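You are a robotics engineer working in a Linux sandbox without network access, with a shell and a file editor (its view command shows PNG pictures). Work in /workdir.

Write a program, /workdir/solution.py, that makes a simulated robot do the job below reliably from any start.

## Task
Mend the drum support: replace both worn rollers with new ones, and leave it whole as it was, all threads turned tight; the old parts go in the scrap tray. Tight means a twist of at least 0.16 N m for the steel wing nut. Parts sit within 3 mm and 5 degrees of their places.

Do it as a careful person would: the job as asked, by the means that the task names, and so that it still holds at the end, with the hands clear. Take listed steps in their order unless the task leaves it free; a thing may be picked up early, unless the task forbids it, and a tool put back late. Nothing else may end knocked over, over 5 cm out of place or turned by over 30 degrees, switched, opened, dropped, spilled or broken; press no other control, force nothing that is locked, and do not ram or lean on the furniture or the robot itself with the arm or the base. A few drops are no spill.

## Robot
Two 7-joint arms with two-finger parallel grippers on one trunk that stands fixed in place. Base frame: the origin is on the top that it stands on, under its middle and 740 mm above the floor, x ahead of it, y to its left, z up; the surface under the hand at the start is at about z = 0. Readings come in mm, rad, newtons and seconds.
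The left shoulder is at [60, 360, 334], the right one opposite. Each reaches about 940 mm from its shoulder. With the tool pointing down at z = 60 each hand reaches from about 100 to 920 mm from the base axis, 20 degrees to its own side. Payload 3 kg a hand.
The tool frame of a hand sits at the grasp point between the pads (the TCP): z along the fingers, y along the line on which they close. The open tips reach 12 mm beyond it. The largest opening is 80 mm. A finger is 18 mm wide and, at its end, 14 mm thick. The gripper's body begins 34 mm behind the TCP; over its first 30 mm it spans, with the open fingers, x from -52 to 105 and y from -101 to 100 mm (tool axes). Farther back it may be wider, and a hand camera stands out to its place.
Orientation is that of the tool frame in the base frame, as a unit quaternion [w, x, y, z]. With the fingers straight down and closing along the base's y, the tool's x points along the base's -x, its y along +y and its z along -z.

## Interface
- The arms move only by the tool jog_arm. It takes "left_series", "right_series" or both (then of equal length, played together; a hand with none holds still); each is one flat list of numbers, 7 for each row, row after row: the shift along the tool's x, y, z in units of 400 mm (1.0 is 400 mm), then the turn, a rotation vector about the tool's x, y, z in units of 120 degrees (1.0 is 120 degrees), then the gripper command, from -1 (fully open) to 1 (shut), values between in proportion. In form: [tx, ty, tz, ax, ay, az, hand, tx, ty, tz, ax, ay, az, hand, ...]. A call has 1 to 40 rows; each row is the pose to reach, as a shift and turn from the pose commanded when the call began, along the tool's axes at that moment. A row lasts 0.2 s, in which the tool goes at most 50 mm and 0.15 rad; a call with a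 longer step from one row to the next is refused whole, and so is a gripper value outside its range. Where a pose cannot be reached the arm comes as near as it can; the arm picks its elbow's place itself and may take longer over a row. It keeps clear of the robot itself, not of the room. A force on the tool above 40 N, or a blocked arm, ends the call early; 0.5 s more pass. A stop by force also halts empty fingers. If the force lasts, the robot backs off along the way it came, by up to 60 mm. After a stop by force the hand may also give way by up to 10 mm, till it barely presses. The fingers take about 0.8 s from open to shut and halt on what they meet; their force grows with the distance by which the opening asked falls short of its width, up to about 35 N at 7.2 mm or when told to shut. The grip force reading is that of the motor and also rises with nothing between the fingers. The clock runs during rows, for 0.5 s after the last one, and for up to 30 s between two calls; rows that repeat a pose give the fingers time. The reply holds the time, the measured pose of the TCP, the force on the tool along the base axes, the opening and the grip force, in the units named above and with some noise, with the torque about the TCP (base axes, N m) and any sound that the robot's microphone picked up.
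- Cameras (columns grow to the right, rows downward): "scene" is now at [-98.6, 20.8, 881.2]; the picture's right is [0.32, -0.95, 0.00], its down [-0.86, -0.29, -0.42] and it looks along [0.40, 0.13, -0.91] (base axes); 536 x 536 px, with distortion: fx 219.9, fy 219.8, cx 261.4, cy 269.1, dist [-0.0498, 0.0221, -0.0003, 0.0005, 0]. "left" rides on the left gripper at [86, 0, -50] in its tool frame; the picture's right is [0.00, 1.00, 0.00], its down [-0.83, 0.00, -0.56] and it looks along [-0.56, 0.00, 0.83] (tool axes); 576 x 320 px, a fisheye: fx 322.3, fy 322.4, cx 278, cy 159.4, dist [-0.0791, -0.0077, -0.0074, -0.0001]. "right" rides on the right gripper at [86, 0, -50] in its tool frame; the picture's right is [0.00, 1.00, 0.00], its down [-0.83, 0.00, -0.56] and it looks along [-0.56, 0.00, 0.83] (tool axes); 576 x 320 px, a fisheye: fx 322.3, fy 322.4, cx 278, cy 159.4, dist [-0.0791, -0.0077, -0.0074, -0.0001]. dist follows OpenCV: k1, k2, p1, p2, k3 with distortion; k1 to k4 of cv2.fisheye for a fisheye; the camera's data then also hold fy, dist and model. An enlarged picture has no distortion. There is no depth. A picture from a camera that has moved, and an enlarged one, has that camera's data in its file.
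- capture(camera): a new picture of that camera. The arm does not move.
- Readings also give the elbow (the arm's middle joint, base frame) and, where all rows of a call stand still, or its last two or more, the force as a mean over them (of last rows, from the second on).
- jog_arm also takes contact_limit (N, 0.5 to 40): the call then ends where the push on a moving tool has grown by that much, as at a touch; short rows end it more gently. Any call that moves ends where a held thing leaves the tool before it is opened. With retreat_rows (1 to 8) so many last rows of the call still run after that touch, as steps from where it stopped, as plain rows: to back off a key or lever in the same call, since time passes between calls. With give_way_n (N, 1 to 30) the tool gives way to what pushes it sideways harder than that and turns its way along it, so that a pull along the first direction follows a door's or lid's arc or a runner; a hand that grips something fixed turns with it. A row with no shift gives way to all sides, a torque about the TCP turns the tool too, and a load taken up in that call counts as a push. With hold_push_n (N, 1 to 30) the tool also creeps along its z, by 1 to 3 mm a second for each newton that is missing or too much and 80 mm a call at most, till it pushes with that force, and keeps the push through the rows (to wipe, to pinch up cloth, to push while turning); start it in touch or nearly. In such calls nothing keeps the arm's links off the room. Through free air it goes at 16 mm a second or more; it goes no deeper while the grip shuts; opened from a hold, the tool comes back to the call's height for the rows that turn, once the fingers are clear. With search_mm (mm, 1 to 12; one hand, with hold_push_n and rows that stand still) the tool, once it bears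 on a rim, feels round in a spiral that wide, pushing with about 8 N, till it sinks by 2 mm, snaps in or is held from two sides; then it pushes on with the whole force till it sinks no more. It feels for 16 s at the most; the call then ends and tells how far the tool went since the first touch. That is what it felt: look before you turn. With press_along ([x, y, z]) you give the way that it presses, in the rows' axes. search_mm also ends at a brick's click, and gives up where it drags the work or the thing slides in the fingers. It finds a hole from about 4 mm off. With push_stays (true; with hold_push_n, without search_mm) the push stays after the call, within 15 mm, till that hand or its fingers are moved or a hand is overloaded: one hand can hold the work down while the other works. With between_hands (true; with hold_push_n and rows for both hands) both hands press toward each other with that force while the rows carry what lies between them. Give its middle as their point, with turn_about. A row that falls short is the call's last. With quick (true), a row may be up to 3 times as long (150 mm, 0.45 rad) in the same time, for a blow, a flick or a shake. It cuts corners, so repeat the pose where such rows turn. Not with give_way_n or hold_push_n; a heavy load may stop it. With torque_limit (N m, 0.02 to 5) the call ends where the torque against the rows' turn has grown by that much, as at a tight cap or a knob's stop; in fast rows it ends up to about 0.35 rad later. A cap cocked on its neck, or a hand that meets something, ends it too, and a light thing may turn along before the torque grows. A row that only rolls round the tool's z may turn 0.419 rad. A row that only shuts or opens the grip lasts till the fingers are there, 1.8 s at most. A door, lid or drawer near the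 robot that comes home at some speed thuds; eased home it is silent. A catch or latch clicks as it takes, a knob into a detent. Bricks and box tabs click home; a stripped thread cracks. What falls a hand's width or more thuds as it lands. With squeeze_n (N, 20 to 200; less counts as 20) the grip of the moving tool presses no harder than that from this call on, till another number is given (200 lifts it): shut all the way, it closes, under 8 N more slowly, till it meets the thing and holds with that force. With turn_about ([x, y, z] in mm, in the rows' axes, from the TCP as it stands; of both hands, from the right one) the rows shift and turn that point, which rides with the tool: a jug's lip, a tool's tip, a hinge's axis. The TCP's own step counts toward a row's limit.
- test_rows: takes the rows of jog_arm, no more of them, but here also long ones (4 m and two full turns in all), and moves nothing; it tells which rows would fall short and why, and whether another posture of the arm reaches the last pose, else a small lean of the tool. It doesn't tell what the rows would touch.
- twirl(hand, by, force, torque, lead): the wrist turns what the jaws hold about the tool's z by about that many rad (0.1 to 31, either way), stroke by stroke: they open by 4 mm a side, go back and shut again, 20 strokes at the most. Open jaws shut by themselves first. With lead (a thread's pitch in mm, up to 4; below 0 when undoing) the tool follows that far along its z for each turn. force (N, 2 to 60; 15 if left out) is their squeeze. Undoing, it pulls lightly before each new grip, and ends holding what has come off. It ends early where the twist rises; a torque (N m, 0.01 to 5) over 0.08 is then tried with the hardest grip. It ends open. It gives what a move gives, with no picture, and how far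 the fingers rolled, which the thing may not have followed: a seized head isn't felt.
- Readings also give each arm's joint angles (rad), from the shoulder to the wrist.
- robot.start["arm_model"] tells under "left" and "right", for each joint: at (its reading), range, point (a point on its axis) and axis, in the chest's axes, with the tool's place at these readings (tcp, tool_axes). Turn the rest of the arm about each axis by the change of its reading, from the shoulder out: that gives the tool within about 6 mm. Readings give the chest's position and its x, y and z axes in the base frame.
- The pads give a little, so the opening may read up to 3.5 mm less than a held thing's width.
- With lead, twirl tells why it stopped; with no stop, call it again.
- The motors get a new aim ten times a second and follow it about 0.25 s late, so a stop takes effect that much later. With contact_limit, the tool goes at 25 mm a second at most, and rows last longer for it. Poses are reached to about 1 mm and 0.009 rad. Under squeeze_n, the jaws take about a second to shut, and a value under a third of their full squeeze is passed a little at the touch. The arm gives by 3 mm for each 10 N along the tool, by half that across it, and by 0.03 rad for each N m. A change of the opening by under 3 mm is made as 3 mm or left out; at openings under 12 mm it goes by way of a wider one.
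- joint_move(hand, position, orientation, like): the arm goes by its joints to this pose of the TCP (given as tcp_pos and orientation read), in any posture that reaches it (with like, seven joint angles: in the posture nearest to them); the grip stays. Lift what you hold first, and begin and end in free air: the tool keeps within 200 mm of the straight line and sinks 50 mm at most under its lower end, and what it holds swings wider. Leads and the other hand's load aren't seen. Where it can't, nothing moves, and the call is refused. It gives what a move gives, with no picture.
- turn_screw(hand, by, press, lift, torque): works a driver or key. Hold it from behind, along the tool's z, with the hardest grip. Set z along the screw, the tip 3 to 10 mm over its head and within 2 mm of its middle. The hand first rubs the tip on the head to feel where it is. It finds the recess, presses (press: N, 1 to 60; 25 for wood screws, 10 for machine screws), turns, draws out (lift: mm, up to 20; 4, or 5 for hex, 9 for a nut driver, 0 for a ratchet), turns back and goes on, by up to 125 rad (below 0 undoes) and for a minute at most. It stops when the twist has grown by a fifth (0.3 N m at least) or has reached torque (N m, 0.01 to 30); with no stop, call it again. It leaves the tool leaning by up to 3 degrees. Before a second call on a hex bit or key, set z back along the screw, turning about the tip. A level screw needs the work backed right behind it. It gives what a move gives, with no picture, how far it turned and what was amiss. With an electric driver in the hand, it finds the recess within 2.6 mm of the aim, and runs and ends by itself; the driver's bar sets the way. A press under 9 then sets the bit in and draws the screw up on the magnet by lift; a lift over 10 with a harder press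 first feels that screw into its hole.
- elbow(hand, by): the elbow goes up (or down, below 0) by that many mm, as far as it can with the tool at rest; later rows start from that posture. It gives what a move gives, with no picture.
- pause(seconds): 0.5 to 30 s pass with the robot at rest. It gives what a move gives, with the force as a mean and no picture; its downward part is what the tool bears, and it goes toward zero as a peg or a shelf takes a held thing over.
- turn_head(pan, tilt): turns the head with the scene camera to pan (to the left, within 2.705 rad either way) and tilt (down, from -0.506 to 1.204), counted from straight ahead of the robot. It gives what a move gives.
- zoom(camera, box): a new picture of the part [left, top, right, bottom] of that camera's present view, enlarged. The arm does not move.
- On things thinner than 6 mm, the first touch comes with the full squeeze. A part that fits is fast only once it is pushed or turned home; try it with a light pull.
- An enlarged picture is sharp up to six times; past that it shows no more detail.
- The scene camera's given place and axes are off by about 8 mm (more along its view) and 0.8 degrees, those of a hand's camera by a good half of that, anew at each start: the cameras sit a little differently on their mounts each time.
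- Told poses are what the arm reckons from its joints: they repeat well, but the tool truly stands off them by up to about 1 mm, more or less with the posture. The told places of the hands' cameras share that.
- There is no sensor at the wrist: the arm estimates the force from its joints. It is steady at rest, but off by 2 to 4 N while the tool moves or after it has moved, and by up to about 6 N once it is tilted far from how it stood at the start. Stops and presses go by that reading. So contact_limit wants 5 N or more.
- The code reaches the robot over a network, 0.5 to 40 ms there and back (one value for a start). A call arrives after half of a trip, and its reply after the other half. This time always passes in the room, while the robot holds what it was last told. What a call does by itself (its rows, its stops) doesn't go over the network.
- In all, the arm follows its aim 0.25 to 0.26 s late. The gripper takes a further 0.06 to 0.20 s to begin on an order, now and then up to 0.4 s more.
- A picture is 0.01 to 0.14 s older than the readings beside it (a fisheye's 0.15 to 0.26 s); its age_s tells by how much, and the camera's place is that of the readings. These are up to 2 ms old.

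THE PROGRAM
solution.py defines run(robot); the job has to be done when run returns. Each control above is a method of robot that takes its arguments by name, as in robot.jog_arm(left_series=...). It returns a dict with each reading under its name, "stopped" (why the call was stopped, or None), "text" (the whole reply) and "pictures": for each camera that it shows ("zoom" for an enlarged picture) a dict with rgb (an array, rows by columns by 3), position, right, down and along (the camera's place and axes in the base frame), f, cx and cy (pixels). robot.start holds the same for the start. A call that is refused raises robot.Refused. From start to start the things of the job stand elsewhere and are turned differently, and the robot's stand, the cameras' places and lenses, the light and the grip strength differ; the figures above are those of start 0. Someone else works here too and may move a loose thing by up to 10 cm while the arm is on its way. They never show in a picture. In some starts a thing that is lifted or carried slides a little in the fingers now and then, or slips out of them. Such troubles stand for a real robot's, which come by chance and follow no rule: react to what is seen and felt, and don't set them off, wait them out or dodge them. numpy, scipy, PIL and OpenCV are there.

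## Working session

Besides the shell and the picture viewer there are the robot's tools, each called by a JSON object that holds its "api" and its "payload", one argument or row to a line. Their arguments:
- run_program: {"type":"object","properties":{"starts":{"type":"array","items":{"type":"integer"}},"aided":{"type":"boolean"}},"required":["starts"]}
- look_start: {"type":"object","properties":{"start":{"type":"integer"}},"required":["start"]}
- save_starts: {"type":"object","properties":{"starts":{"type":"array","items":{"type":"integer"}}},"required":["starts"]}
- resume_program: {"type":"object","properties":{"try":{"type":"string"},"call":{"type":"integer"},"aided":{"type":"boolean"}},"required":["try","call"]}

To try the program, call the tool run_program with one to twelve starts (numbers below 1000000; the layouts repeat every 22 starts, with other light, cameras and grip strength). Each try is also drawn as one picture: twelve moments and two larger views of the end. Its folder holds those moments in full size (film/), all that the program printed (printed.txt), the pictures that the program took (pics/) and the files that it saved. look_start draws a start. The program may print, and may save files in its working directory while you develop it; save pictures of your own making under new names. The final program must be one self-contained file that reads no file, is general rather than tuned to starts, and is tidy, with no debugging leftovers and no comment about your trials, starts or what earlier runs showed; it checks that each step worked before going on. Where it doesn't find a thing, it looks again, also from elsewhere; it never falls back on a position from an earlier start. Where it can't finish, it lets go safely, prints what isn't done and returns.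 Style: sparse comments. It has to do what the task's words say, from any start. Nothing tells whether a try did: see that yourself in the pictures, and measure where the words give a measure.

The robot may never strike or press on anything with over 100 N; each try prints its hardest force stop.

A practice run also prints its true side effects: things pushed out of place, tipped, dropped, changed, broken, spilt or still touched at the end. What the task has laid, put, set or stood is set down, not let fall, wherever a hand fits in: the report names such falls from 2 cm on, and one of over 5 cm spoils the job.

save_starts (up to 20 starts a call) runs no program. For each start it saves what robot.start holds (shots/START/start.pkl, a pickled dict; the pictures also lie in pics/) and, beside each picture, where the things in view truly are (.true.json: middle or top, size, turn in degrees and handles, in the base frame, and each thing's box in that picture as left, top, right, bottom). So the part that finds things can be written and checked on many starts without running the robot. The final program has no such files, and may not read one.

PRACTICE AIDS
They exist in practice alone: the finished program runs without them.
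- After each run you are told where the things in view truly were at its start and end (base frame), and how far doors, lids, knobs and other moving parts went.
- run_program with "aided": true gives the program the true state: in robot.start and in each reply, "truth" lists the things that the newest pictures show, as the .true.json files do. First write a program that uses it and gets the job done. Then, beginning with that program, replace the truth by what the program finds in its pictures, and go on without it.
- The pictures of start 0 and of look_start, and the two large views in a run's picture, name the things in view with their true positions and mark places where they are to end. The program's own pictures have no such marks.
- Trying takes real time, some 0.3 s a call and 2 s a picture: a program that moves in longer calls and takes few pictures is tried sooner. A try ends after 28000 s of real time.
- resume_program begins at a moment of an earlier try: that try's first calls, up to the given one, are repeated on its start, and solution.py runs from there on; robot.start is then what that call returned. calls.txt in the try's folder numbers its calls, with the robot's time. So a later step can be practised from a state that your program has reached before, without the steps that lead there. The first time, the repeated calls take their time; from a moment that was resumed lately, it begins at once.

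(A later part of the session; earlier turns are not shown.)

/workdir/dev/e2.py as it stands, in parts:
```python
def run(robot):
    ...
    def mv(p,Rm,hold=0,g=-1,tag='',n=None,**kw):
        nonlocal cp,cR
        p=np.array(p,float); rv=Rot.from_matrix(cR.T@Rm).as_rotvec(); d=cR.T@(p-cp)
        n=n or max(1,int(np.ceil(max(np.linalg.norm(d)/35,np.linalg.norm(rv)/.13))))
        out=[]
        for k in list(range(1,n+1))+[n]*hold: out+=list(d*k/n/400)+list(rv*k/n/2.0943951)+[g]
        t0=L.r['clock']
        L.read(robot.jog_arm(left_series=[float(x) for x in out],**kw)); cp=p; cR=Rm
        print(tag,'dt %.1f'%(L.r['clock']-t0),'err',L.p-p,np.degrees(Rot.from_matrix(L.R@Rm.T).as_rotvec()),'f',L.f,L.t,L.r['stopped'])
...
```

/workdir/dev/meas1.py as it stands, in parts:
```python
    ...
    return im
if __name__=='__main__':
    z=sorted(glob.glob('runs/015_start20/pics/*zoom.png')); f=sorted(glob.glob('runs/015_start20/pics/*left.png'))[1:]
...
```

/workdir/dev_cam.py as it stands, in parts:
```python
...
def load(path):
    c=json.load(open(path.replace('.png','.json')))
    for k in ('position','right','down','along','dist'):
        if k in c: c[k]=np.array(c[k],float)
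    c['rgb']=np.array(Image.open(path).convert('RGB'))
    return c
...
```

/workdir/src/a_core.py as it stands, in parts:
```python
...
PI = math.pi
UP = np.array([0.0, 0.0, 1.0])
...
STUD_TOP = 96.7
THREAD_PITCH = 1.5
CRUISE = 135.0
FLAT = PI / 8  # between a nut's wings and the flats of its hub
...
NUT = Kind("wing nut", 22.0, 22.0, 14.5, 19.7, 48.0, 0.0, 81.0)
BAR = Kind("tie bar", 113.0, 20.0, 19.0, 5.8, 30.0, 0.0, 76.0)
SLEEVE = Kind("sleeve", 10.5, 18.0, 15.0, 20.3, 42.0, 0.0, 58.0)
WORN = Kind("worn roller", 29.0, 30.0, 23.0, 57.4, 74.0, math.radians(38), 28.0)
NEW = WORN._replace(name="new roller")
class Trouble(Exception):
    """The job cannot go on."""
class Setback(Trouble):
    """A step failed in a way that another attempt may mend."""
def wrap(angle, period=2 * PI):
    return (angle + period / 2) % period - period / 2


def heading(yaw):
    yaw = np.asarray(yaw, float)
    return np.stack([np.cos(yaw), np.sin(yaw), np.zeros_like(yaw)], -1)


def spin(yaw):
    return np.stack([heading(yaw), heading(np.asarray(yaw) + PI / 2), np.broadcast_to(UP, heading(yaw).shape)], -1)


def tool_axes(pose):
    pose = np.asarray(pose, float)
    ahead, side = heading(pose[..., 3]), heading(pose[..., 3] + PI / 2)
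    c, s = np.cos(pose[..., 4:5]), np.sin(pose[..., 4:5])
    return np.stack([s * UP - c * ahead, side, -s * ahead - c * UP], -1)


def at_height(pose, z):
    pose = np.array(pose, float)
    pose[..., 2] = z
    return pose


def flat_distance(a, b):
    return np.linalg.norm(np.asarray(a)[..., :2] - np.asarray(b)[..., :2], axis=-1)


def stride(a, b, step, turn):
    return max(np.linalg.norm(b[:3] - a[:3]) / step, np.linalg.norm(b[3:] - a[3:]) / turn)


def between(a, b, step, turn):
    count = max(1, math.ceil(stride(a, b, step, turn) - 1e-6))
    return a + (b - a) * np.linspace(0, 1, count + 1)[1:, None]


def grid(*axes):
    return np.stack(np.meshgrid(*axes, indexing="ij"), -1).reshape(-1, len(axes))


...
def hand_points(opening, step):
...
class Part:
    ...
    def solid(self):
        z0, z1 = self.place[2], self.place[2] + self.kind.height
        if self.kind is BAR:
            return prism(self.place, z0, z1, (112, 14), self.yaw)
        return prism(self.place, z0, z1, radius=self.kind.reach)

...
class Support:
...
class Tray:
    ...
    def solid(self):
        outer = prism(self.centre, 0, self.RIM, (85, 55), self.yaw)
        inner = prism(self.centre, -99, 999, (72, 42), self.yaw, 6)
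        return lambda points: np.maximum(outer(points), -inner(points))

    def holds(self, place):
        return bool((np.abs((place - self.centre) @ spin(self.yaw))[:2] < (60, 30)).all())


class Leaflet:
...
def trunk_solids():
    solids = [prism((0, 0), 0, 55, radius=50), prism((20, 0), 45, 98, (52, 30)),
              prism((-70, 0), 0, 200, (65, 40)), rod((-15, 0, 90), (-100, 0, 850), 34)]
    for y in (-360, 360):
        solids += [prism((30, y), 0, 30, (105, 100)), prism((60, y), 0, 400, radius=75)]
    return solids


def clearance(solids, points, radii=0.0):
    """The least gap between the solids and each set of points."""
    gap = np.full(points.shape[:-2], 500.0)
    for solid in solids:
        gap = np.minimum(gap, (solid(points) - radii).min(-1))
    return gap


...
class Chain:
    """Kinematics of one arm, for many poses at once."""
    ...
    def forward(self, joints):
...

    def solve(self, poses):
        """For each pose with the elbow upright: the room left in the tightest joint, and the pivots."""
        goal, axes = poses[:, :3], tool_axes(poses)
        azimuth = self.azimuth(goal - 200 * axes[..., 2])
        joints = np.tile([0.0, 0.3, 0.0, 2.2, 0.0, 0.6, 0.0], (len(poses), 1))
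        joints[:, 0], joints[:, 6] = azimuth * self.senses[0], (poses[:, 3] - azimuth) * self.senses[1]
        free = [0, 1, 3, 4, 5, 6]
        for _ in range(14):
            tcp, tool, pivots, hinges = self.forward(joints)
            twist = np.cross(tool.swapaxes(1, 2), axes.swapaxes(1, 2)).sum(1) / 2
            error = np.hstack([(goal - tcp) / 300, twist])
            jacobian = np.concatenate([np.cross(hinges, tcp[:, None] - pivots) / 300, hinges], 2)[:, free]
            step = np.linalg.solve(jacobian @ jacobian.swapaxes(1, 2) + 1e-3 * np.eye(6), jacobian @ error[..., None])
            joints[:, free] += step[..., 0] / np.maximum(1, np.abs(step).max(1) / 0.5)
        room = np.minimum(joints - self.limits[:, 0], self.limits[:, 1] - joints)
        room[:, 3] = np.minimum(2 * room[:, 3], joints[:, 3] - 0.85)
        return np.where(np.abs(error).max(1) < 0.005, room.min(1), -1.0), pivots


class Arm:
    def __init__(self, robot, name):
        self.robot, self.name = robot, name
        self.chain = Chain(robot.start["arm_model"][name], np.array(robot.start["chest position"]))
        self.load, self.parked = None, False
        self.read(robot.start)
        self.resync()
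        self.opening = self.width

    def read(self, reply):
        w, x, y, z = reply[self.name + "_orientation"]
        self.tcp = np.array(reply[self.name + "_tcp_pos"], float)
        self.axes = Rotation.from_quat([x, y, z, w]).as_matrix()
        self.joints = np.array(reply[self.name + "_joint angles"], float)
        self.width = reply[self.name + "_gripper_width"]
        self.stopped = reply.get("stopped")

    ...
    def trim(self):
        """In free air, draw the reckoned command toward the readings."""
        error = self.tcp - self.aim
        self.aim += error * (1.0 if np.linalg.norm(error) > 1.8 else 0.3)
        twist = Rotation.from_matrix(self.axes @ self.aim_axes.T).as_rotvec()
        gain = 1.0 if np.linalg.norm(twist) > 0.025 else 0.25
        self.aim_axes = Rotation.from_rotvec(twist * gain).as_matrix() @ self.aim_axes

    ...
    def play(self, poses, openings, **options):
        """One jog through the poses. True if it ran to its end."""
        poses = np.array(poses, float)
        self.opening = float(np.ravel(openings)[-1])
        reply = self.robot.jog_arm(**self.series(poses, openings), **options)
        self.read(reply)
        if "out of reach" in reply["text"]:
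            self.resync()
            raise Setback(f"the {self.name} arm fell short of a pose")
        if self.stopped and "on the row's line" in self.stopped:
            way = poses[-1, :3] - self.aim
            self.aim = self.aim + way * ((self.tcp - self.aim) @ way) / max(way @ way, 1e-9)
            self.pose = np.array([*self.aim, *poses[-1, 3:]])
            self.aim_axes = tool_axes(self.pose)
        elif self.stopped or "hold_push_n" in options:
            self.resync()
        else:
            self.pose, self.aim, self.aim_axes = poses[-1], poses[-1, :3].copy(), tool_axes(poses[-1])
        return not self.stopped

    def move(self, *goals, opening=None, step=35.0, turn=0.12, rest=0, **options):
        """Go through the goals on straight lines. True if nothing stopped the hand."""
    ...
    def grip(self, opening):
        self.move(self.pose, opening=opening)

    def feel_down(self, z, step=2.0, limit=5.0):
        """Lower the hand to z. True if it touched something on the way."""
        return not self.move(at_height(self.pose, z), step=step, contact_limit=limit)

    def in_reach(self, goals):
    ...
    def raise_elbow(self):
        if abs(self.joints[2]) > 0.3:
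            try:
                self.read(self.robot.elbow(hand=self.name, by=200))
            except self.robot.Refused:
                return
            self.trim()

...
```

```bash
cd /workdir; cat > src/b_plan.py <<'EOF'


# ---------------------------------------------------------------- planning

class OutOfReach(Setback):
    """This arm has no clear way to the pose."""


class Room:
    """What is known of the table, and the ways for the arms among the things on it."""

    def __init__(self, arms):
        self.arms = arms
        self.support = self.tray = self.leaflet = None
        self.parts = []
        self.ground = np.zeros((0, 4))  # x, y, bare radius, distance from the table's edge
        self.random = np.random.default_rng(0)

    def other(self, arm):
        return self.arms[1 - self.arms.index(arm)]

    def solids(self, ignore=()):
        held = [arm.load for arm in self.arms]
        things = [part for part in self.parts if part not in ignore and part not in held] + [self.tray, self.leaflet]
        return trunk_solids() + self.support.solids() + [thing.solid() for thing in things if thing]

    def check(self, arm, poses, body, solids):
        """Joint room and least gap for each pose."""
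        room, pivots = arm.chain.solve(poses)
        gap = np.full(len(poses), -99.0)
        live = room > 0
        if live.any():
            origin, axes = poses[live, None, :3], tool_axes(poses[live])
            elbow, wrist = pivots[live, 3, None], pivots[live, 4, None]
            links = np.concatenate([elbow + (wrist - elbow) * np.linspace(0, 1, 7)[:, None],
                                    origin - axes[:, None, :, 2] * np.array([150, 195, 235])[:, None]], 1)
            gap[live] = np.minimum(clearance(solids, origin + body @ axes.swapaxes(1, 2)), clearance(solids, links, 64))
        return room, gap

    def rank(self, arm, poses, opening, ignore=(), bonus=0.0):
        """The poses that the hand can come down to, best first."""
        solids = self.solids(ignore)
        room, gap = self.check(arm, poses, hand_points(opening, 9), solids)
        score = np.broadcast_to(bonus, len(poses)) - 1.5 * np.abs(poses[:, 3] - arm.pose[3])
        keep = (room > 0.06) & (gap > 1.5)
        poses, room, gap, score = poses[keep], room[keep], gap[keep], score[keep]
        if not len(poses):
            return poses
        room_above, gap_above = self.check(arm, at_height(poses, CRUISE), hand_points(opening, 25), solids)
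        room = np.minimum(room, room_above)
        score = score + 3 * np.minimum(gap, 8) + 0.5 * np.minimum(gap, 30) + 0.3 * np.minimum(gap_above, 40)
        order = np.argsort(-score - 40 * np.minimum(room, 0.4))
        return poses[order][((room > 0.06) & (gap_above > 8))[order]]

    def routes(self, arm, goal):
        """Clear ways from where the hand is to the goal, short ones first."""
        body = hand_points(arm.opening, 30)
        if arm.load:
            outline = arm.load.points() - UP * arm.load.kind.grip
            body = np.vstack([body, outline @ tool_axes([0, 0, 0, 0, arm.pose[4]])])
        solids = self.solids() + self.other(arm).solids()
        start = arm.pose
        room, gap = self.check(arm, np.array([start, goal]), body, solids)
        need = min(16.0, gap[room > 0].min(initial=99) - 3)

        def clear(*goals):
            stops = [start, *goals]
            poses = np.vstack([between(a, b, 25, 0.2) for a, b in zip(stops, stops[1:])])
            rooms, gaps = self.check(arm, poses, body, solids)
            tight = ~((rooms > 0.02) & (gaps > need))
            return not tight[0 if room[0] > 0.02 else min(3, len(poses) - 1):].any()

        if clear(goal):
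            yield [goal]
        for spread in (0.5, 1.0, 2.0):
            vias = start + (goal - start) * self.random.random((150, 5))
            vias += self.random.normal(size=(150, 5)) * (110, 110, 70, 0.3, 0) * spread
            vias[:, 2] = np.clip(vias[:, 2], CRUISE, 560)
            rooms, gaps = self.check(arm, vias, body, solids)
            vias = vias[(rooms > 0.15) & (gaps > 25)]
            for via in sorted(vias, key=lambda via: stride(start, via, 1, 0.01) + stride(via, goal, 1, 0.01))[:25]:
                if clear(via, goal):
                    yield [via, goal]
        for z in (330, 420):
            high = [at_height(start, max(z, start[2])), at_height(goal, max(z, goal[2])), goal]
            if clear(*high):
                yield high

    def travel(self, arm, poses, opening=None):
        """Bring the hand over the first of the poses that the robot can reach, and return that pose."""
        if arm.pose[2] < CRUISE - 3:
            arm.move(at_height(arm.pose, CRUISE), step=20)
        arm.raise_elbow()
        tried = []
        for pose in poses:
            if len(tried) == 8:
                break
            if any(stride(pose, other, 15, 0.3) < 1 for other in tried):
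                continue
            tried.append(pose)
            for _, goals in zip(range(2), self.routes(arm, at_height(pose, max(CRUISE, pose[2])))):
                if arm.in_reach([*goals, pose]):
                    arm.parked = False
                    if not arm.move(*goals, opening=opening, rest=2):
                        raise Setback(f"the {arm.name} arm was stopped on its way")
                    arm.trim()
                    return np.array(pose)
        raise OutOfReach(f"the {arm.name} arm finds no way to its next place")

    def park(self, arm):
        """Lift the hand out of the other's way and out of the head's sight."""
        if arm.parked:
            return
        spots = self.ground[np.abs(flat_distance(self.ground, arm.chain.shoulder) - 385) < 25]
        apart = np.minimum(flat_distance(spots, self.support.centre), flat_distance(spots, self.other(arm).chain.shoulder))
        azimuth = arm.chain.azimuth(spots)
        order = np.argsort(-apart - 6 * np.minimum(spots[:, 3], 170) + 900 * np.maximum(np.abs(azimuth) - 1, 0))
        poses = np.column_stack([spots[:, :2], np.full(len(spots), 500), azimuth, np.zeros(len(spots))])
        self.travel(arm, poses[order])
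        arm.parked = True

    def engage(self, arm):
        self.park(self.other(arm))

    def bare_spots(self, part, arms):
        """Places on the table for a part that these arms reach, with the yaw for it; best first."""
        kind = part.kind
        spots = self.ground[(self.ground[:, 2] > min(kind.reach, 30) + 15) & (self.ground[:, 3] > 90)]
        for arm in arms:
            spots = spots[np.abs(flat_distance(spots, arm.chain.shoulder) - 530) < 180]
        spots = spots[np.argsort(flat_distance(spots, self.support.centre))[:500]]
        places = np.column_stack([spots[:, :2], np.zeros(len(spots))])
        outline = places[:, None] + part.points() @ spin(part.yaw).T
        space = clearance(self.solids([part]), outline)
        if self.leaflet:
            space = np.minimum(space, clearance([self.leaflet.solid()], outline) - 50)
        if kind is BAR:
            ends = places[:, None] + np.array([-100, 100])[:, None] * heading(part.yaw)
            nearest = flat_distance(ends[:, :, None], self.ground).argmin(-1)
            space = np.minimum(space, self.ground[nearest, 2].min(1) + 30)
        score = 5 * np.minimum(space, 65) - flat_distance(places, self.support.centre)
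        order = np.argsort(-score)
        return places[order][space[order] > 22]


def stances(place, kind, yaws=None):
    """Poses of the hand in which it holds a part of that kind with its foot at place."""
    yaws = np.arange(-5.0, 5.0, PI / 24) if yaws is None else np.array(yaws, float)
    points = place + UP * kind.grip + heading(yaws) * (2.0 if kind.lean else 0.0)
    return np.column_stack([points, yaws, np.full(len(yaws), kind.lean)])


def turns_of(yaw, period):
    """The yaws that equal yaw but for that period."""
    yaws = wrap(yaw, period) + period * np.arange(-3, 4)
    return yaws[np.abs(yaws) < 5.2]
EOF
cat > src/t_eyes.py <<'EOF'


# ---------------------------------------------------------------- truth-based eyes (practice only)
NAMES = {"wing nut": "steel wing nut", "tie bar": "tie bar", "sleeve": "spacer sleeve", "worn roller": "worn roller", "new roller": "new roller"}
import json
LOG = []


def project(c, P):
    d = np.asarray(P, float) - c['position']
    z = d @ c['along']; x = d @ c['right']; y = d @ c['down']
    m = c.get('model')
    if m == 'fisheye':
        r = np.hypot(x, y) + 1e-9; t = np.arctan2(r, z); k = c['dist']; t2 = t * t
        s = t * (1 + t2 * (k[0] + t2 * (k[1] + t2 * (k[2] + t2 * k[3])))) / r
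        a, b = x * s, y * s
    else:
        a, b = x / z, y / z
        if m == 'radial':
            k = c['dist']; r2 = a * a + b * b; g = 1 + r2 * (k[0] + r2 * (k[1] + r2 * k[4]))
            a, b = a * g + 2 * k[2] * a * b + k[3] * (r2 + 2 * a * a), b * g + k[2] * (r2 + 2 * b * b) + 2 * k[3] * a * b
    return np.stack([c['cx'] + c['f'] * a, c['cy'] + c.get('fy', c['f']) * b], -1)


class Eyes:
    def __init__(self, robot, room):
        self.robot, self.room = robot, room
        self.known = {}
        self.lens = {}
        for arm in room.arms:
            c = dict(robot.start['pictures'][arm.name])
            self.lens[arm.name] = (c, arm.tcp.copy(), arm.axes.copy())

    def note(self, tag, arm, reply, part=None):
        truth = reply.get('truth') or []
        LOG.append(dict(tag=tag, arm=arm and arm.name, tcp=arm and arm.tcp.tolist(), axes=arm and arm.axes.tolist(), width=arm and arm.width, pose=arm and arm.pose.tolist(),
                        part=part and [part.kind.name, part.place.tolist(), part.yaw], truth=truth, text=reply['text'][-200:], clock=reply['clock']))
        json.dump(LOG, open('log.json', 'w'))
        for t in truth:
            if t['name'] in ('scrap tray', 'drum support leaflet'):
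                old = self.known.get(t['name'])
                if old and (flat_distance(old['centre'], t['centre']) > 2 or abs(old['yaw'] - t['yaw']) > 1):
                    print('   MOVED', t['name'], old['centre'], old['yaw'], '->', t['centre'], t['yaw'], 't', reply['clock'])
                self.known[t['name']] = t
                yaw = math.radians(t['yaw']); c = np.array(t['centre'])
                if t['name'] == 'scrap tray':
                    self.room.tray = Tray(c, yaw)
                else:
                    if heading(yaw + PI / 2) @ c < 0: yaw += PI
                    self.room.leaflet = Leaflet(c - heading(yaw + PI / 2) * 96.5, yaw)
        return truth

    def capture(self, arm, tag, part=None):
        return self.note(tag, arm, self.robot.capture(camera=arm.name), part)

    def zoom(self, arm, point, size, tag, part=None):
        c, p0, R0 = self.lens[arm.name]
        back = lambda P: (np.asarray(P) - arm.tcp) @ arm.axes @ R0.T + p0
        u, v = project(c, back(point))
        half = int(np.clip(322 * size / np.linalg.norm(back(point) - c['position']), 48, 159))
        u = int(np.clip(u, half, 575 - half)); v = int(np.clip(v, min(half, 40), 319 - min(half, 40))); hv = min(half, v, 319 - v)
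        return self.note(tag, arm, self.robot.zoom(camera=arm.name, box=[u - half, v - hv, u + half, v + hv]), part)

    def survey(self):
        room = self.room
        truth = self.note('start', None, self.robot.start)
        get = lambda n: [t for t in truth if t['name'] == n]
        bar, idler = get('tie bar')[0], get('idler pulley')[0]
        yaw = math.radians(bar['yaw'])
        if heading(yaw + PI / 2) @ (np.array(idler['centre']) - bar['centre']) < 0: yaw += PI
        room.support = Support(bar['centre'], yaw)
        room.parts += [Part(NEW, [*t['centre'][:2], 0]) for t in get('new roller')]
        c = self.robot.start['pictures']['scene']
        P = grid(np.arange(-200, 900, 4.), np.arange(-800, 800, 4.), [0.]).reshape(275, 400, 3)
        uv = project(c, P).astype(np.float32)
        L = np.log(cv2.GaussianBlur(cv2.remap(c['rgb'], uv[..., 0], uv[..., 1], cv2.INTER_LINEAR), (0, 0), 1) + 4.0)
        a, b = L[..., 0] - L[..., 1], L[..., 2] - L[..., 1]
        g = (a < -0.03) & (b < -0.12) & (a > -0.4)
        a0, b0 = np.median(a[g]), np.median(b[g])
        m = ((np.abs(a - a0) < 0.1) & (np.abs(b - b0) < 0.11)).astype(np.uint8)
        m = cv2.morphologyEx(m, cv2.MORPH_OPEN, np.ones((5, 5)))
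        n, lab, st, _ = cv2.connectedComponentsWithStats(m)
        m = (lab == 1 + st[1:, 4].argmax()).astype(np.uint8)
        hull = np.zeros_like(m); cv2.fillConvexPoly(hull, cv2.convexHull(cv2.findNonZero(m)), 1)
        hull[[0, -1]] = 0; hull[:, [0, -1]] = 0
        G = np.dstack([P[..., :2], 4 * cv2.distanceTransform(m, cv2.DIST_L2, 5), 4 * cv2.distanceTransform(hull, cv2.DIST_L2, 5)])[::4, ::4].reshape(-1, 4)
        room.ground = G[G[:, 3] > 0]

    def rough_support(self, arm):
        self.capture(arm, 'rough')

    def gauge_view(self, arm, post):
        self.zoom(arm, self.room.support.post(post) + 70 * UP, 50, 'gauge')

    def gauge(self, arm):
        arm.support = self.room.support

    def nearest(self, truth, part, place):
        others = [p for p in self.room.parts if p is not part and p.kind is part.kind]
        found = [t for t in truth if t['name'] == NAMES[part.kind.name] and all(flat_distance(t['centre'], p.place) > 12 for p in others)]
        return min(found, key=lambda t: flat_distance(t['centre'], place), default=None)

    def adopt(self, part, t):
        place = np.array([*t['centre'][:2], t['foot_top_z'][0]])
        if flat_distance(place, part.place) > 4 or t['tilt'] > 3:
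            print('   MOVED', part.kind.name, part.place.round(), round(math.degrees(part.yaw)), '->', t['centre'], t['yaw'], 'tilt', t['tilt'])
        if t['tilt'] > 20:
            raise Trouble('part is tipped')
        part.place = place
        part.yaw += wrap(math.radians(t['yaw']) - part.yaw, PI)

    def spot(self, arm, part, close):
        truth = self.zoom(arm, part.place + UP * 10, part.kind.reach + 16, 'close', part) if close else self.capture(arm, 'spot', part)
        t = self.nearest(truth, part, part.place)
        if t is None or flat_distance(t['centre'], part.place) > 130:
            return False
        self.adopt(part, t)
        return True

    def seek(self, part):
        t = self.nearest(self.note('seek', None, self.robot.capture(camera='scene'), part), part, part.place)
        if t:
            self.adopt(part, t)
        return bool(t)

    def spot_tray(self, arm):
        self.capture(arm, 'tray')
        return True

    def held(self, arm):
        part = arm.load
        t = self.nearest(self.zoom(arm, arm.tcp - UP * 6, min(part.kind.reach + 10, 60), 'held', part), part, arm.tcp)
        if t is None:
            print('   held part not seen')
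            return None
        foot = np.array([*t['centre'][:2], t['foot_top_z'][0]])
        offset = (foot - arm.tcp) @ spin(arm.pose[3])
        print('   held', part.kind.name, offset.round(1), 'tilt', t['tilt'], 'w', arm.width, 'SLID' if abs(offset[2] + part.kind.grip) > 2.5 or abs(offset[0] + 2 * bool(part.kind.lean)) > 2 or t['tilt'] > 2 else '')
        return offset
EOF
cat > src/d_job.py <<'EOF'


# ---------------------------------------------------------------- the job

class Job:
    def __init__(self, robot):
        self.robot = robot
        self.room = Room([Arm(robot, "left"), Arm(robot, "right")])
        self.eyes = Eyes(robot, self.room)
        self.worker = self.helper = None

    # ---- getting ready

    def prepare(self):
        room = self.room
        self.eyes.survey()
        self.new = list(room.parts)
        support = room.support
        self.nuts, self.sleeves, self.worn = ([Part(kind, support.post(i) + UP * kind.seat, support.yaw, i) for i in (0, 1)]
                                              for kind in (NUT, SLEEVE, WORN))
        self.bar = Part(BAR, support.centre + UP * BAR.seat, support.yaw, 0.5)
        room.parts += [*self.nuts, *self.sleeves, *self.worn, self.bar]
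        self.worker = max(room.arms, key=self.fitness)
        self.helper = room.other(self.worker)
        for arm in (self.helper, self.worker):
            self.gauge(arm)

    def mounted(self):
        return [part for part in self.room.parts if part.post is not None]

    def fitness(self, arm):
        """How much of the job this arm can do alone."""
        room = self.room
        spans = [np.ptp(self.roll_range(arm, room.support.post(i))) for i in (0, 1)]
        reaches = [len(room.rank(arm, stances(part.place, NEW), NEW.opening, [part])) > 0 for part in self.new]
        distance = max(flat_distance(room.support.post(i), arm.chain.shoulder) for i in (0, 1))
        return 100 * (min(spans) > 1.25 * PI) + sum(reaches) + 2 * (len(self.tray_poses(arm, WORN)) > 0) - distance / 300

    def roll_range(self, arm, place):
        """The widest run of yaws through which the hand can turn over a post."""
        poses = stances(place + UP * NUT.seat, NUT, np.arange(-5.2, 5.2, 0.05))
        room, gap = self.room.check(arm, poses, hand_points(60, 25), self.room.solids(self.mounted()))
        good = np.concatenate([[0], (room > 0.1) & (gap > 5), [0]])
        runs = np.flatnonzero(np.diff(good)).reshape(-1, 2)
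        if not len(runs):
            return np.zeros(2)
        first, end = runs[np.diff(runs).argmax()]
        return poses[[first, end - 1], 3]

    def gauge(self, arm):
        """Look at the support from several sides, to learn where it and the hand's camera truly are."""
        room = self.room
        room.engage(arm)
        level = BAR._replace(grip=0.0)
        across = turns_of(room.support.yaw + PI / 2, PI)
        views = np.vstack([stances(room.support.post(i) + UP * 215, level, across) for i in (0.5, 0.25, 0.75)])
        room.travel(arm, room.rank(arm, views, 80, bonus=-flat_distance(views, room.support.centre)), opening=80)
        self.eyes.rough_support(arm)
        for post, heights in ((0, (CRUISE, 185)), (1, (185, CRUISE))):
            low, high = self.roll_range(arm, room.support.post(post))
            if high - low < PI:
                continue
            yaws = turns_of(room.support.yaw + PI / 4, PI / 2)
            yaws = yaws[(yaws > low) & (yaws < high)]
            yaws = sorted([yaws[0], yaws[min(2, len(yaws) - 1)]], key=lambda yaw: abs(yaw - arm.pose[3]))
            for yaw, z in zip(yaws, heights):
                try:
                    room.travel(arm, stances(room.support.post(post) + UP * z, level, [yaw]))
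                except OutOfReach:
                    continue
                self.eyes.gauge_view(arm, post)
        self.eyes.gauge(arm)

    # ---- taking hold and letting go

    def grip_poses(self, arm, part, place, kind):
        if kind.name == NUT.name:
            yaws = turns_of(part.yaw + FLAT, PI)
        elif kind is BAR:
            yaws = turns_of(part.yaw, PI)
        else:
            yaws = None
        ignore = self.mounted() if part.post is not None and not kind.lean else []
        return self.room.rank(arm, stances(place, kind, yaws), kind.opening, [part, *ignore])

    def holding(self, arm, kind):
        return abs(arm.width - kind.width) < 2.5

    def lift(self, arm):
        """Raise the held part clear of everything."""
        part = arm.load
        arm.move(at_height(arm.pose, CRUISE), step=8 if part.post is not None else 15)
        self.confirm_load(arm)
        part.post = None

    def confirm_load(self, arm):
        if arm.stopped or not self.holding(arm, arm.load.kind):
            raise Setback(f"the {arm.load.kind.name} is not safe in the hand: {arm.stopped}")

    def close_on(self, arm, part, pose):
        if arm.feel_down(pose[2], step=4, limit=8):
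            raise Setback(f"the hand met something on its way down to the {part.kind.name}")
        arm.grip(0)
        if not self.holding(arm, part.kind):
            raise Setback(f"the jaws missed the {part.kind.name} ({arm.width})")
        arm.load, arm.twist = part, part.yaw - pose[3]

    def take_mounted(self, arm, part):
        kind = part.kind
        place = arm.support.post(part.post) + UP * kind.seat
        pose = self.room.travel(arm, self.grip_poses(arm, part, place, kind), kind.opening)
        arm.move(at_height(pose, pose[2] + 24), step=12)
        self.close_on(arm, part, pose)
        self.lift(arm)

    def take_loose(self, arm, part, kind):
        room = self.room
        for _ in range(4):
            pose = room.travel(arm, self.grip_poses(arm, part, part.place, kind), kind.opening)
            place, yaw = part.place.copy(), part.yaw
            for close in (False, True):
                if not self.eyes.spot(arm, part, close):
                    raise Setback(f"the {kind.name} is not where it was")
                if flat_distance(part.place, place) > 12 or (kind in (NUT, BAR) and abs(part.yaw - yaw) > 0.2):
                    break
                aim = stances(part.place, kind, [pose[3] + (part.yaw - yaw) * (kind in (NUT, BAR))])[0]
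                aim_above = at_height(aim, part.place[2] + kind.height + 32)
                arm.move(at_height(aim, arm.pose[2]), aim_above, step=20, rest=2)
            else:
                self.close_on(arm, part, aim)
                return self.lift(arm)
        raise Setback(f"the {kind.name} does not keep still")

    def release(self, arm, opening):
        part = arm.load
        arm.grip(opening)
        arm.load = None
        arm.move(at_height(arm.pose, arm.pose[2] + 24), step=8)
        arm.move(at_height(arm.pose, CRUISE))
        return part

    def lower(self, arm, z):
        """Lower the held part till it bears. Return how far above z that was."""
        for _ in range(4):
            before = arm.pose[2]
            touched = arm.feel_down(z - 4)
            if not self.holding(arm, arm.load.kind):
                self.confirm_load(arm)
            if not touched or arm.pose[2] < z + 2.5 or arm.pose[2] > before - 2.2:
                break
            arm.move(at_height(arm.pose, arm.pose[2] + 1.5))
        arm.stopped = None
        return arm.pose[2] - z

    def set_down(self, arm, pose, floor, opening):
        part = arm.load
        arm.move(at_height(pose, pose[2] + (14 if floor == 0 else 36)), step=20)
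        self.confirm_load(arm)
        high = self.lower(arm, pose[2])
        print('   down', round(high, 1))
        part.place = np.array([*(pose[:3] - heading(pose[3]) * (2 if pose[4] else 0))[:2], floor])
        part.yaw = pose[3] + arm.twist
        self.release(arm, opening)

    def set_aside(self, arm, takers=()):
        """Stand the held part on a bare spot of the table."""
        room, part = self.room, arm.load
        kind = part.kind._replace(lean=arm.pose[4] if abs(arm.pose[4]) > 0.1 else 0.0)
        part.yaw = arm.pose[3] + arm.twist
        for place in room.bare_spots(part, [arm, *takers])[:40:4]:
            yaws = [arm.pose[3]] if part.kind is BAR else None
            poses = room.rank(arm, stances(place, kind, yaws), kind.opening)
            if len(poses) and all(len(self.grip_poses(taker, part, place, part.kind)) for taker in takers):
                try:
                    pose = room.travel(arm, poses[:1])
                except OutOfReach:
                    continue
                self.eyes.held(arm)
                return self.set_down(arm, pose, 0.0, kind.opening)
        raise Trouble(f"no room on the table for the {kind.name}")

    # ---- the wing nuts

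    def stroke_window(self, arm, place, grip_yaw):
        """The lower end of a half turn of the wrist with the grip in its upper half."""
        low, high = self.roll_range(arm, place)
        starts = np.arange(low, high - PI, 0.02)
        if not len(starts):
            raise Trouble("the wrist cannot make half a turn over a post")
        into = (grip_yaw - starts) % PI
        score = np.minimum(np.minimum(starts - low, high - PI - starts), 0.4) + np.minimum(into, 1.7) - 3 * np.maximum(into - 2.9, 0)
        best = score.argmax()
        return starts[best], starts[best] + into[best]

    def unscrew(self, arm, nut):
        place = arm.support.post(nut.post) + UP * NUT.seat
        start, yaw = self.stroke_window(arm, place, nut.yaw + FLAT)
        pose = self.room.travel(arm, stances(place, NUT, [yaw]), 56)
        arm.move(at_height(pose, pose[2] + 24), step=12)
        self.close_on(arm, nut, pose)
        for stroke in range(20):
            turned = start + PI - arm.pose[3]
            pose = pose + (0, 0, THREAD_PITCH * turned / (2 * PI), 0, 0)
            pose[3] = start + PI
            arm.move(pose, turn=0.2 if stroke == 0 else 0.39)
            self.confirm_load(arm)
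            nut.yaw += turned
            if stroke >= 9:
                z = arm.tcp[2]
                arm.move(at_height(pose, pose[2] + 4), rest=2)
                print('   pull', stroke, round(arm.tcp[2] - z, 1))
                if arm.tcp[2] - z > 2.2:
                    return self.lift(arm)
                arm.move(pose)
            pose[3] = start
            self.swing_back(arm, pose)
        raise Trouble("a wing nut does not come off")

    def swing_back(self, arm, pose):
        """Let go of the nut, roll to the pose and grip it again."""
        rows = np.vstack([arm.pose, between(arm.pose, pose, 5, 0.4)])
        half = len(rows) // 2 + 1
        if not (arm.play(rows[:half], 56) and arm.play([*rows[half:], pose, pose], [56] * (len(rows) - half + 1) + [0])):
            raise Setback("the hand was stopped at a wing nut")
        self.confirm_load(arm)

    def screw_on(self, arm, nut, post):
        place = arm.support.post(post)
        start, yaw = self.stroke_window(arm, place, arm.support.yaw + FLAT)
        self.room.travel(arm, stances(place + UP * NUT.seat, NUT, [yaw]))
        self.thread(arm, place, NUT.seat + 9, yaw)
        pose = arm.pose.copy()
        pose[:2] = place[:2] if flat_distance(pose, place) < 0.8 else pose[:2]
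        total = 0.0
        for stroke in range(18):
            turned = pose[3] - start
            pose = pose - (0, 0, THREAD_PITCH * turned / (2 * PI), turned, 0)
            before = arm.pose[3]
            done = arm.move(pose, turn=0.39 if total + turned < 10 * PI else 0.14, torque_limit=0.5)
            total += before - arm.pose[3]
            if not done:
                print('   tight', stroke, round(math.degrees(total)), arm.stopped[:80], arm.width)
                break
            self.confirm_load(arm)
            pose = np.array([*place[:2], pose[2], start + PI, 0])
            self.swing_back(arm, pose)
        else:
            raise Trouble("a wing nut does not come tight")
        nut.post, nut.place = post, place + UP * NUT.seat
        self.release(arm, 56)

    # ---- putting parts on the posts

    def thread(self, arm, place, seat, yaw):
        """Lower the held part over the post at place till its foot is at seat."""
        part = arm.load
        offset = self.eyes.held(arm)
        if offset is None:
            raise Setback(f"the {part.kind.name} is not to be seen in the hand")
        pose = np.array([*(place - spin(yaw) @ offset), yaw, arm.pose[4]])
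        goal = pose[2] + seat
        arm.move(at_height(pose, CRUISE), at_height(pose, min(CRUISE, pose[2] + STUD_TOP + 5)), step=8)
        self.confirm_load(arm)
        for _ in range(4):
            high = self.lower(arm, goal)
            print('   thread', part.kind.name, round(high, 1), (arm.tcp - pose[:3])[:2].round(1))
            if high < 2.5:
                return
            arm.play([arm.pose] * 3, 0, hold_push_n=7, search_mm=5, press_along=(arm.aim_axes.T @ -UP).tolist())
            if not self.holding(arm, part.kind):
                self.confirm_load(arm)
            arm.move(np.array([*arm.pose[:2], arm.pose[2] + 1, *pose[3:]]))
        raise Setback(f"the {part.kind.name} does not go on")

    def put_on(self, arm, part, post):
        kind = part.kind
        place = arm.support.post(post)
        part.post = post
        if kind is BAR:
            poses = self.room.rank(arm, stances(place + UP * kind.seat, kind, turns_of(arm.support.yaw - arm.twist, 2 * PI)), kind.opening, self.mounted())
        else:
            poses = self.grip_poses(arm, part, place + UP * kind.seat, kind)
        part.post = None
        pose = self.room.travel(arm, poses)
        self.thread(arm, place, kind.seat, pose[3])
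        part.post, part.place, part.yaw = post, place + UP * kind.seat, arm.support.yaw
        self.release(arm, kind.opening)

    # ---- the scrap tray

    def tray_poses(self, arm, kind):
        tray = self.room.tray
        inside = [part for part in self.worn if part.post is None and part is not arm.load and tray.holds(part.place)]
        spots = tray.centre + grid([-38, -34, 34, 38], [-6, 0, 6], [Tray.FLOOR]) @ spin(tray.yaw).T
        solids = [tray.solid()] + [part.solid() for part in inside]
        space = clearance(solids, spots[:, None] + Part(kind, UP).points())
        spots, space = spots[space > 4], space[space > 4]
        if not len(spots):
            return np.zeros((0, 5))
        poses = [stances(spot, kind, np.arange(-5.0, 5.0, PI / 18)) for spot in spots]
        return self.room.rank(arm, np.vstack(poses), kind.width + 8, bonus=np.repeat(2 * np.minimum(space, 11), len(poses[0])))

    def into_tray(self, arm):
        kind = WORN._replace(lean=WORN.lean if arm.pose[4] > 0.1 else 0.0)
        for _ in range(4):
            centre, yaw = self.room.tray.centre, self.room.tray.yaw
            pose = self.room.travel(arm, self.tray_poses(arm, kind))
            self.eyes.spot_tray(arm)
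            if flat_distance(self.room.tray.centre, centre) < 2 and abs(wrap(self.room.tray.yaw - yaw, PI)) < 0.03:
                self.eyes.held(arm)
                return self.set_down(arm, pose, Tray.FLOOR, kind.width + 8)
        raise Setback("the scrap tray does not keep still")

    # ---- steps, each with its second attempts

    def take(self, arm, part, kind=None):
        self.room.engage(arm)
        if part.post is None:
            self.take_loose(arm, part, kind or part.kind)
        elif part.kind is NUT:
            self.unscrew(arm, part)
        else:
            self.take_mounted(arm, part)

    def remove(self, part):
        if part.post is not None:
            self.take(self.worker, part)
            self.set_aside(self.worker)

    def scrap(self, part):
        upright = WORN._replace(lean=0.0)
        if len(self.tray_poses(self.worker, WORN)):
            self.take(self.worker, part)
            return self.into_tray(self.worker)
        if part.post is not None:
            self.take(self.worker, part)
            self.set_aside(self.worker, [self.helper])
        self.take(self.helper, part, upright)
        self.into_tray(self.helper)

    def bring_near(self, part):
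        if not len(self.grip_poses(self.worker, part, part.place, part.kind)):
            upright = part.kind._replace(lean=0.0) if part.kind.lean else part.kind
            self.take(self.helper, part, upright if len(self.grip_poses(self.helper, part, part.place, upright)) else part.kind)
            self.set_aside(self.helper, [self.worker])

    def fit(self, part, post):
        self.bring_near(part)
        self.take(self.worker, part)
        if part.kind is NUT:
            self.screw_on(self.worker, part, post)
        else:
            self.put_on(self.worker, part, post)

    def recover(self, part):
        for arm in self.room.arms:
            if arm.load and self.holding(arm, part.kind) and part.post is None:
                arm.move(at_height(arm.pose, CRUISE), step=8)
                self.set_aside(arm)
            elif not arm.parked:
                if arm.load:
                    part.place = arm.tcp * (1, 1, 0)
                    print('   LOST at', arm.tcp, arm.width)
                    self.eyes.capture(arm, 'lost', part)
                arm.load = None
                arm.grip(part.kind.opening)
                arm.move(at_height(arm.pose, max(CRUISE, arm.pose[2])), step=10)
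                self.eyes.capture(arm, 'lost', part)
                self.room.park(arm)
        self.eyes.seek(part)
        if part.place[2] > 25:
            post = 0.5 if part.kind is BAR else int(flat_distance(part.place, self.room.support.post(0)) > 90)
            part.post = post if flat_distance(part.place, self.room.support.post(post)) < 4 else None
        else:
            part.post = None

    def attempt(self, step, part, *more):
        print(step.__name__, part.kind.name, part.place.round(), *more)
        for _ in range(4):
            try:
                return step(part, *more)
            except Setback as setback:
                print("setback:", setback)
                self.recover(part)
        raise Trouble(f"gave up on the {part.kind.name}")

    def work(self):
        self.prepare()
        print('worker', self.worker.name)
        for part in (*self.nuts, self.bar, *self.sleeves):
            self.attempt(self.remove, part)
        for part in self.worn:
            self.attempt(self.scrap, part)
        for parts in (self.new, self.sleeves):
            for post, part in enumerate(parts):
                self.attempt(self.fit, part, post)
        self.attempt(self.fit, self.bar, 0.5)
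        for post, part in enumerate(self.nuts):
            self.attempt(self.fit, part, post)
        self.room.park(self.worker)


def run(robot):
    job = Job(robot)
    try:
        job.work()
    except Trouble as trouble:
        print("Not done:", trouble)
EOF
cat src/a_core.py src/b_plan.py src/t_eyes.py src/d_job.py > solution.py; python -c "import solution"
```

```text
(no output)
```

```bash
cd /workdir; cat > dev/mock.py <<'EOF'
import sys,os,json,pickle,time,math,types,io,contextlib,traceback
import numpy as np
from scipy.spatial.transform import Rotation as Rot
S=types.ModuleType('S')
exec(compile(''.join(open(f'/workdir/src/{n}.py').read() for n in ('a_core','b_plan','t_eyes','d_job')),'/tmp/sol.py','exec'),S.__dict__)
open('/tmp/sol.py','w').write(''.join(open(f'/workdir/src/{n}.py').read() for n in ('a_core','b_plan','t_eyes','d_job')))
S.json=types.SimpleNamespace(dump=lambda *a:None)
W={'steel wing nut':19.7,'tie bar':5.8,'spacer sleeve':20.3,'worn roller':57.4,'new roller':57.4}
SEAT={'steel wing nut':90,'tie bar':76,'spacer sleeve':58,'worn roller':28,'new roller':28}
class Robot:
    class Refused(Exception): pass
    def __init__(s,n,jitter=0):
        s.start=pickle.load(open(f'/workdir/shots/{n}/start.pkl','rb'))
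        s.th=json.load(open(f'/workdir/shots/{n}/pics/000_scene.true.json'))['things']; s.start['truth']=s.th
        s.posts=[np.array(t['centre'][:2]) for t in s.th if t['name']=='worn roller']; s.posts.append(sum(s.posts)/2)
        s.tray=[t for t in s.th if t['name']=='scrap tray'][0]
        s.st={}; s.calls=0; s.log=[]
        for h in ('left','right'):
            q=s.start[h+'_orientation']
            s.st[h]=dict(p=np.array(s.start[h+'_tcp_pos']),R=Rot.from_quat([*q[1:],q[0]]).as_matrix(),w=80,held=None,yaw=0.0,chain=S.Chain(s.start['arm_model'][h],np.array(s.start['chest position'])),q=np.array(s.start[h+'_joint angles']))
        for t in s.th:
            if t['name']=='steel wing nut': t['turn']=0.0
    def reply(s,stopped=None,text=''):
        s.calls+=1; r=dict(stopped=stopped,text=text,clock=0,truth=json.loads(json.dumps(s.th)))
        for h,a in s.st.items():
            q=Rot.from_matrix(a['R']).as_quat(); p=a['p'].copy(); t=a['held']
            if t and t.get('turn') is not None: p[2]=95.5+t['turn']*1.5/6.283
            r.update({h+'_tcp_pos':p,h+'_orientation':[q[3],*q[:3]],h+'_gripper_width':a['w'],h+'_joint angles':a['q']})
        return r
    def capture(s,**k): return s.reply()
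    zoom=capture; elbow=capture; pause=capture
    def test_rows(s,**k): return s.reply()
    def jog_arm(s,**k):
        h='left' if 'left_series' in k else 'right'; a=s.st[h]; rows=np.array(k[h+'_series']).reshape(-1,7); assert len(rows)<=40
        p0,R0=a['p'].copy(),a['R'].copy(); stop=None
        for r in rows:
            p=p0+R0@r[:3]*400; R=R0@Rot.from_rotvec(r[3:6]*2.0944).as_matrix(); w=40*(1-r[6])
            rv=Rot.from_matrix(a['R'].T@R).as_rotvec(); assert np.linalg.norm(p-a['p'])<=50 and (np.linalg.norm(rv)<=.15 or (abs(rv[2])<.419 and np.linalg.norm(rv[:2])<.01)),(p-a['p'],rv)
            dy=S.wrap(math.atan2(R[1,1],R[0,1])-math.pi/2-a['yaw']); t=a['held']
            if t and w>W[t['name']]: a['held']=t=None
            if t:
                if t.get('turn') is not None:
                    if t['turn']+dy<-0.01: stop='the torque grew'; break
                    t['turn']+=dy
                    if t['turn']>12*math.pi-.01: t['turn']=None
                if t.get('turn') is None:
                    c=p+S.spin(a['yaw']+dy)@a['off']; on=min(np.linalg.norm(c[:2]-x) for x in s.posts)<3
                    floor=SEAT[t['name']] if on else (4 if np.linalg.norm(c[:2]-s.tray['centre'][:2])<50 else 0); hh=t['size'][2]/2
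                    if c[2]-hh<floor-.3 and p[2]<a['p'][2]:
                        assert 'contact_limit' in k,'crash'
                        p[2]+=floor-(c[2]-hh); c[2]=floor+hh; stop="on the row's line"
                        if on and 'nut' in t['name']: t['turn']=12*math.pi-.02
                    t['centre']=c.tolist(); t['foot_top_z']=[c[2]-hh,c[2]+hh]
                t['yaw']+=math.degrees(dy)
            a['p'],a['R']=p,R; a['yaw']+=dy; a['q']=np.array([0,0,0,0,0,0,a['yaw']*a['chain'].senses[1]])
            if not t:
                a['w']=w
                for t in s.th:
                    if t['name'] in W and w<W[t['name']] and np.linalg.norm(p[:2]-t['centre'][:2])<5 and (abs(p[2]-t['centre'][2]-5)<9 or (t.get('turn') is not None and p[2]<108)):
                        a['held']=t; a['w']=W[t['name']]; a['off']=(t['centre']-p)@S.spin(a['yaw']); s.log.append((h[0],t['name'][-6:])); break
            if stop: break
        lean=math.asin(a['R'][2,0]); a['q']=a['chain'].joints_for(np.array([[*a['p'],a['yaw'],lean]]))[0][0]
        return s.reply(stop)
if __name__=='__main__':
    os.chdir('/tmp')
    for n in map(int,sys.argv[1:]):
        r=Robot(n); t=time.process_time(); o=io.StringIO()
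        with contextlib.redirect_stdout(o):
            try: S.run(r)
            except Exception: print('Not done',traceback.format_exc())
        L=o.getvalue(); bad=[l for l in L.split('\n') if l.startswith(('setback','worker'))]
        print(n,r.calls,'calls',round(time.process_time()-t),'s',bad,L[L.find('Not done'):] if 'Not done' in L else 'OK',''.join(x[0] for x in r.log if x[1]=='roller'))
        if len(sys.argv)==2: print(L)
EOF
python - <<'EOF'
import re
p='/workdir/src/a_core.py'; s=open(p).read()
old=s[s.index("    def solve(self, poses):"):s.index("class Arm:")]
new='''    def joints_for(self, poses):
        """Joint angles with the elbow upright, and which of the poses they do reach."""
        goal, axes = poses[:, :3], tool_axes(poses)
        azimuth = self.azimuth(goal - 200 * axes[..., 2])
        joints = np.tile([0.0, 0.3, 0.0, 2.2, 0.0, 0.6, 0.0], (len(poses), 1))
        joints[:, 0], joints[:, 6] = azimuth * self.senses[0], (poses[:, 3] - azimuth) * self.senses[1]
        free = [0, 1, 3, 4, 5, 6]
        for _ in range(14):
            tcp, tool, pivots, hinges = self.forward(joints)
            twist = np.cross(tool.swapaxes(1, 2), axes.swapaxes(1, 2)).sum(1) / 2
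            error = np.hstack([(goal - tcp) / 300, twist])
            reached = np.abs(error).max(1) < 0.003
            if reached.all():
                break
            jacobian = np.concatenate([np.cross(hinges, tcp[:, None] - pivots) / 300, hinges], 2)[:, free]
            step = np.linalg.solve(jacobian @ jacobian.swapaxes(1, 2) + 1e-3 * np.eye(6), jacobian @ error[..., None])
            joints[:, free] += step[..., 0] / np.maximum(1, np.abs(step).max(1) / 0.5)
        return joints, reached

    def solve(self, poses):
        """For each pose, the room left in the tightest joint and the pivots of the joints."""
        joints, reached = self.joints_for(poses)
        room = np.minimum(joints - self.limits[:, 0], self.limits[:, 1] - joints)
        room[:, 3] = np.minimum(2 * room[:, 3], joints[:, 3] - 0.85)
        return np.where(reached, room.min(1), -1.0), self.forward(joints)[2]


'''
open(p,'w').write(s.replace(old,new))
EOF
python dev/mock.py 0
```

```text
0 317 calls 9 s ['worker left', 'setback: the right arm finds no way to its next place', 'setback: the right arm finds no way to its next place', 'setback: the right arm finds no way to its next place', 'setback: the right arm finds no way to its next place'] Not done: gave up on the worn roller
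 lrrrr
worker left
remove wing nut [407. 244.  81.]
   pull 9 0.0
   pull 10 0.0
   pull 11 0.0
   pull 12 4.0
   held wing nut [ -0.4   0.3 -22.8] tilt 0 w 19.7 SLID
   down 8.3
remove wing nut [279. 116.  81.]
   pull 9 0.0
   pull 10 0.0
   pull 11 0.0
   pull 12 4.0
   held wing nut [  0.7  -0.2 -23. ] tilt 0 w 19.7 SLID
   down 8.5
remove tie bar [343. 180.  76.]
   held tie bar [  0.  -0. -19.] tilt 0 w 5.8 
   down 0.0
remove sleeve [407. 244.  58.]
   held sleeve [ -0.5  -0.  -15. ] tilt 0 w 20.3 
   down -0.0
remove sleeve [279. 116.  58.]
   held sleeve [  0.   -0.7 -15. ] tilt 0 w 20.3 
   down 0.0
scrap worn roller [407. 244.  28.]
   held worn roller [ -2.5  -0.  -23. ] tilt 0 w 57.4 
   down 0.0
setback: the right arm finds no way to its next place
   held worn roller [ -0.  -0. -23.] tilt 0 w 57.4 
   down 0.0
setback: the right arm finds no way to its next place
   held worn roller [ -0.   0. -23.] tilt 0 w 57.4 
   down 0.0
setback: the right arm finds no way to its next place
   held worn roller [ -0.   0. -23.] tilt 0 w 57.4 
   down 0.0
setback: the right arm finds no way to its next place
   held worn roller [ -0.   0. -23.] tilt 0 w 57.4 
   down 0.0
Not done: gave up on the worn roller
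```

```bash
cd /workdir; python - <<'EOF'
s=open('dev/mock.py').read()
s=s.replace("t['turn']+=dy\n","t['turn']+=dy; t['centre'][2]=92+t['turn']*1.5/6.283\n")
open('dev/mock.py','w').write(s)
EOF
cat > dev/t1.py <<'EOF'
from mock import *
np.set_printoptions(precision=1,suppress=True,linewidth=200)
tray=S.Tray([0,0],0)
for lean in (0,30,34,38):
  for grip in (23,26,28):
    kind=S.WORN._replace(lean=math.radians(lean),grip=grip)
    out=[]
    for other in ([],[S.Part(S.WORN,[-36,0,4]).solid()]):
        best=[]
        for x in (26,30,34,38,42):
            for y in (-10,-5,0,5,10):
                P=S.stances(np.array([x,y,4.]),kind,np.radians(np.arange(-180,180,5)))
                pts=P[:,None,:3]+S.hand_points(65.4,9)@S.tool_axes(P).swapaxes(1,2)
                g=S.clearance([tray.solid()]+other,pts); i=g.argmax(); best.append((round(g[i],1),x,y,round(math.degrees(P[i,3])),int((g>1.5).sum())))
        out.append([tuple(map(float,b)) for b in sorted(best)[-2:]])
    print(lean,grip,out)
EOF
python dev/t1.py
```

```text
0 23 [[(8.6, 30.0, 0.0, 45.0, 36.0), (10.0, 26.0, 0.0, -130.0, 54.0)], [(6.4, 34.0, 0.0, -140.0, 24.0), (8.6, 30.0, 0.0, 45.0, 24.0)]]
0 26 [[(8.6, 30.0, 0.0, 45.0, 36.0), (10.4, 26.0, 0.0, 50.0, 54.0)], [(6.4, 34.0, 0.0, -140.0, 24.0), (8.6, 30.0, 0.0, 45.0, 24.0)]]
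0 28 [[(8.6, 30.0, 0.0, 45.0, 36.0), (10.4, 26.0, 0.0, 50.0, 54.0)], [(6.4, 34.0, 0.0, -140.0, 24.0), (8.6, 30.0, 0.0, 45.0, 24.0)]]
30 23 [[(4.1, 26.0, 5.0, -125.0, 36.0), (4.1, 26.0, 10.0, -120.0, 28.0)], [(3.5, 30.0, -5.0, 130.0, 4.0), (3.5, 30.0, 5.0, -130.0, 4.0)]]
30 26 [[(6.6, 26.0, -5.0, 125.0, 36.0), (6.6, 26.0, 5.0, -125.0, 36.0)], [(3.5, 30.0, 5.0, -130.0, 4.0), (5.2, 30.0, 0.0, -45.0, 14.0)]]
30 28 [[(6.6, 26.0, 5.0, -125.0, 36.0), (7.4, 26.0, 0.0, -130.0, 46.0)], [(3.5, 30.0, 5.0, -130.0, 4.0), (5.2, 30.0, 0.0, -45.0, 14.0)]]
34 23 [[(4.0, 26.0, 0.0, -110.0, 6.0), (4.0, 26.0, 5.0, 110.0, 6.0)], [(1.3, 38.0, 0.0, 0.0, 0.0), (1.3, 42.0, 0.0, 0.0, 0.0)]]
34 26 [[(4.3, 26.0, 5.0, -95.0, 34.0), (4.3, 26.0, 10.0, -90.0, 26.0)], [(2.4, 30.0, 5.0, -130.0, 2.0), (2.4, 34.0, 0.0, -140.0, 10.0)]]
34 28 [[(5.3, 26.0, 5.0, -90.0, 34.0), (5.3, 26.0, 10.0, -90.0, 26.0)], [(3.3, 34.0, 0.0, -140.0, 10.0), (4.4, 30.0, 0.0, -45.0, 12.0)]]
38 23 [[(3.7, 26.0, 5.0, 100.0, 3.0), (3.7, 26.0, 10.0, 100.0, 2.0)], [(0.0, 38.0, 0.0, -5.0, 0.0), (0.0, 42.0, 0.0, -30.0, 0.0)]]
38 26 [[(3.8, 26.0, -5.0, -110.0, 20.0), (3.8, 26.0, 5.0, 110.0, 20.0)], [(1.3, 38.0, 0.0, 0.0, 0.0), (1.3, 42.0, 0.0, 0.0, 0.0)]]
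38 28 [[(5.0, 26.0, 5.0, -90.0, 20.0), (5.0, 26.0, 10.0, 90.0, 16.0)], [(1.3, 38.0, 0.0, 0.0, 0.0), (1.3, 42.0, 0.0, 0.0, 0.0)]]
```

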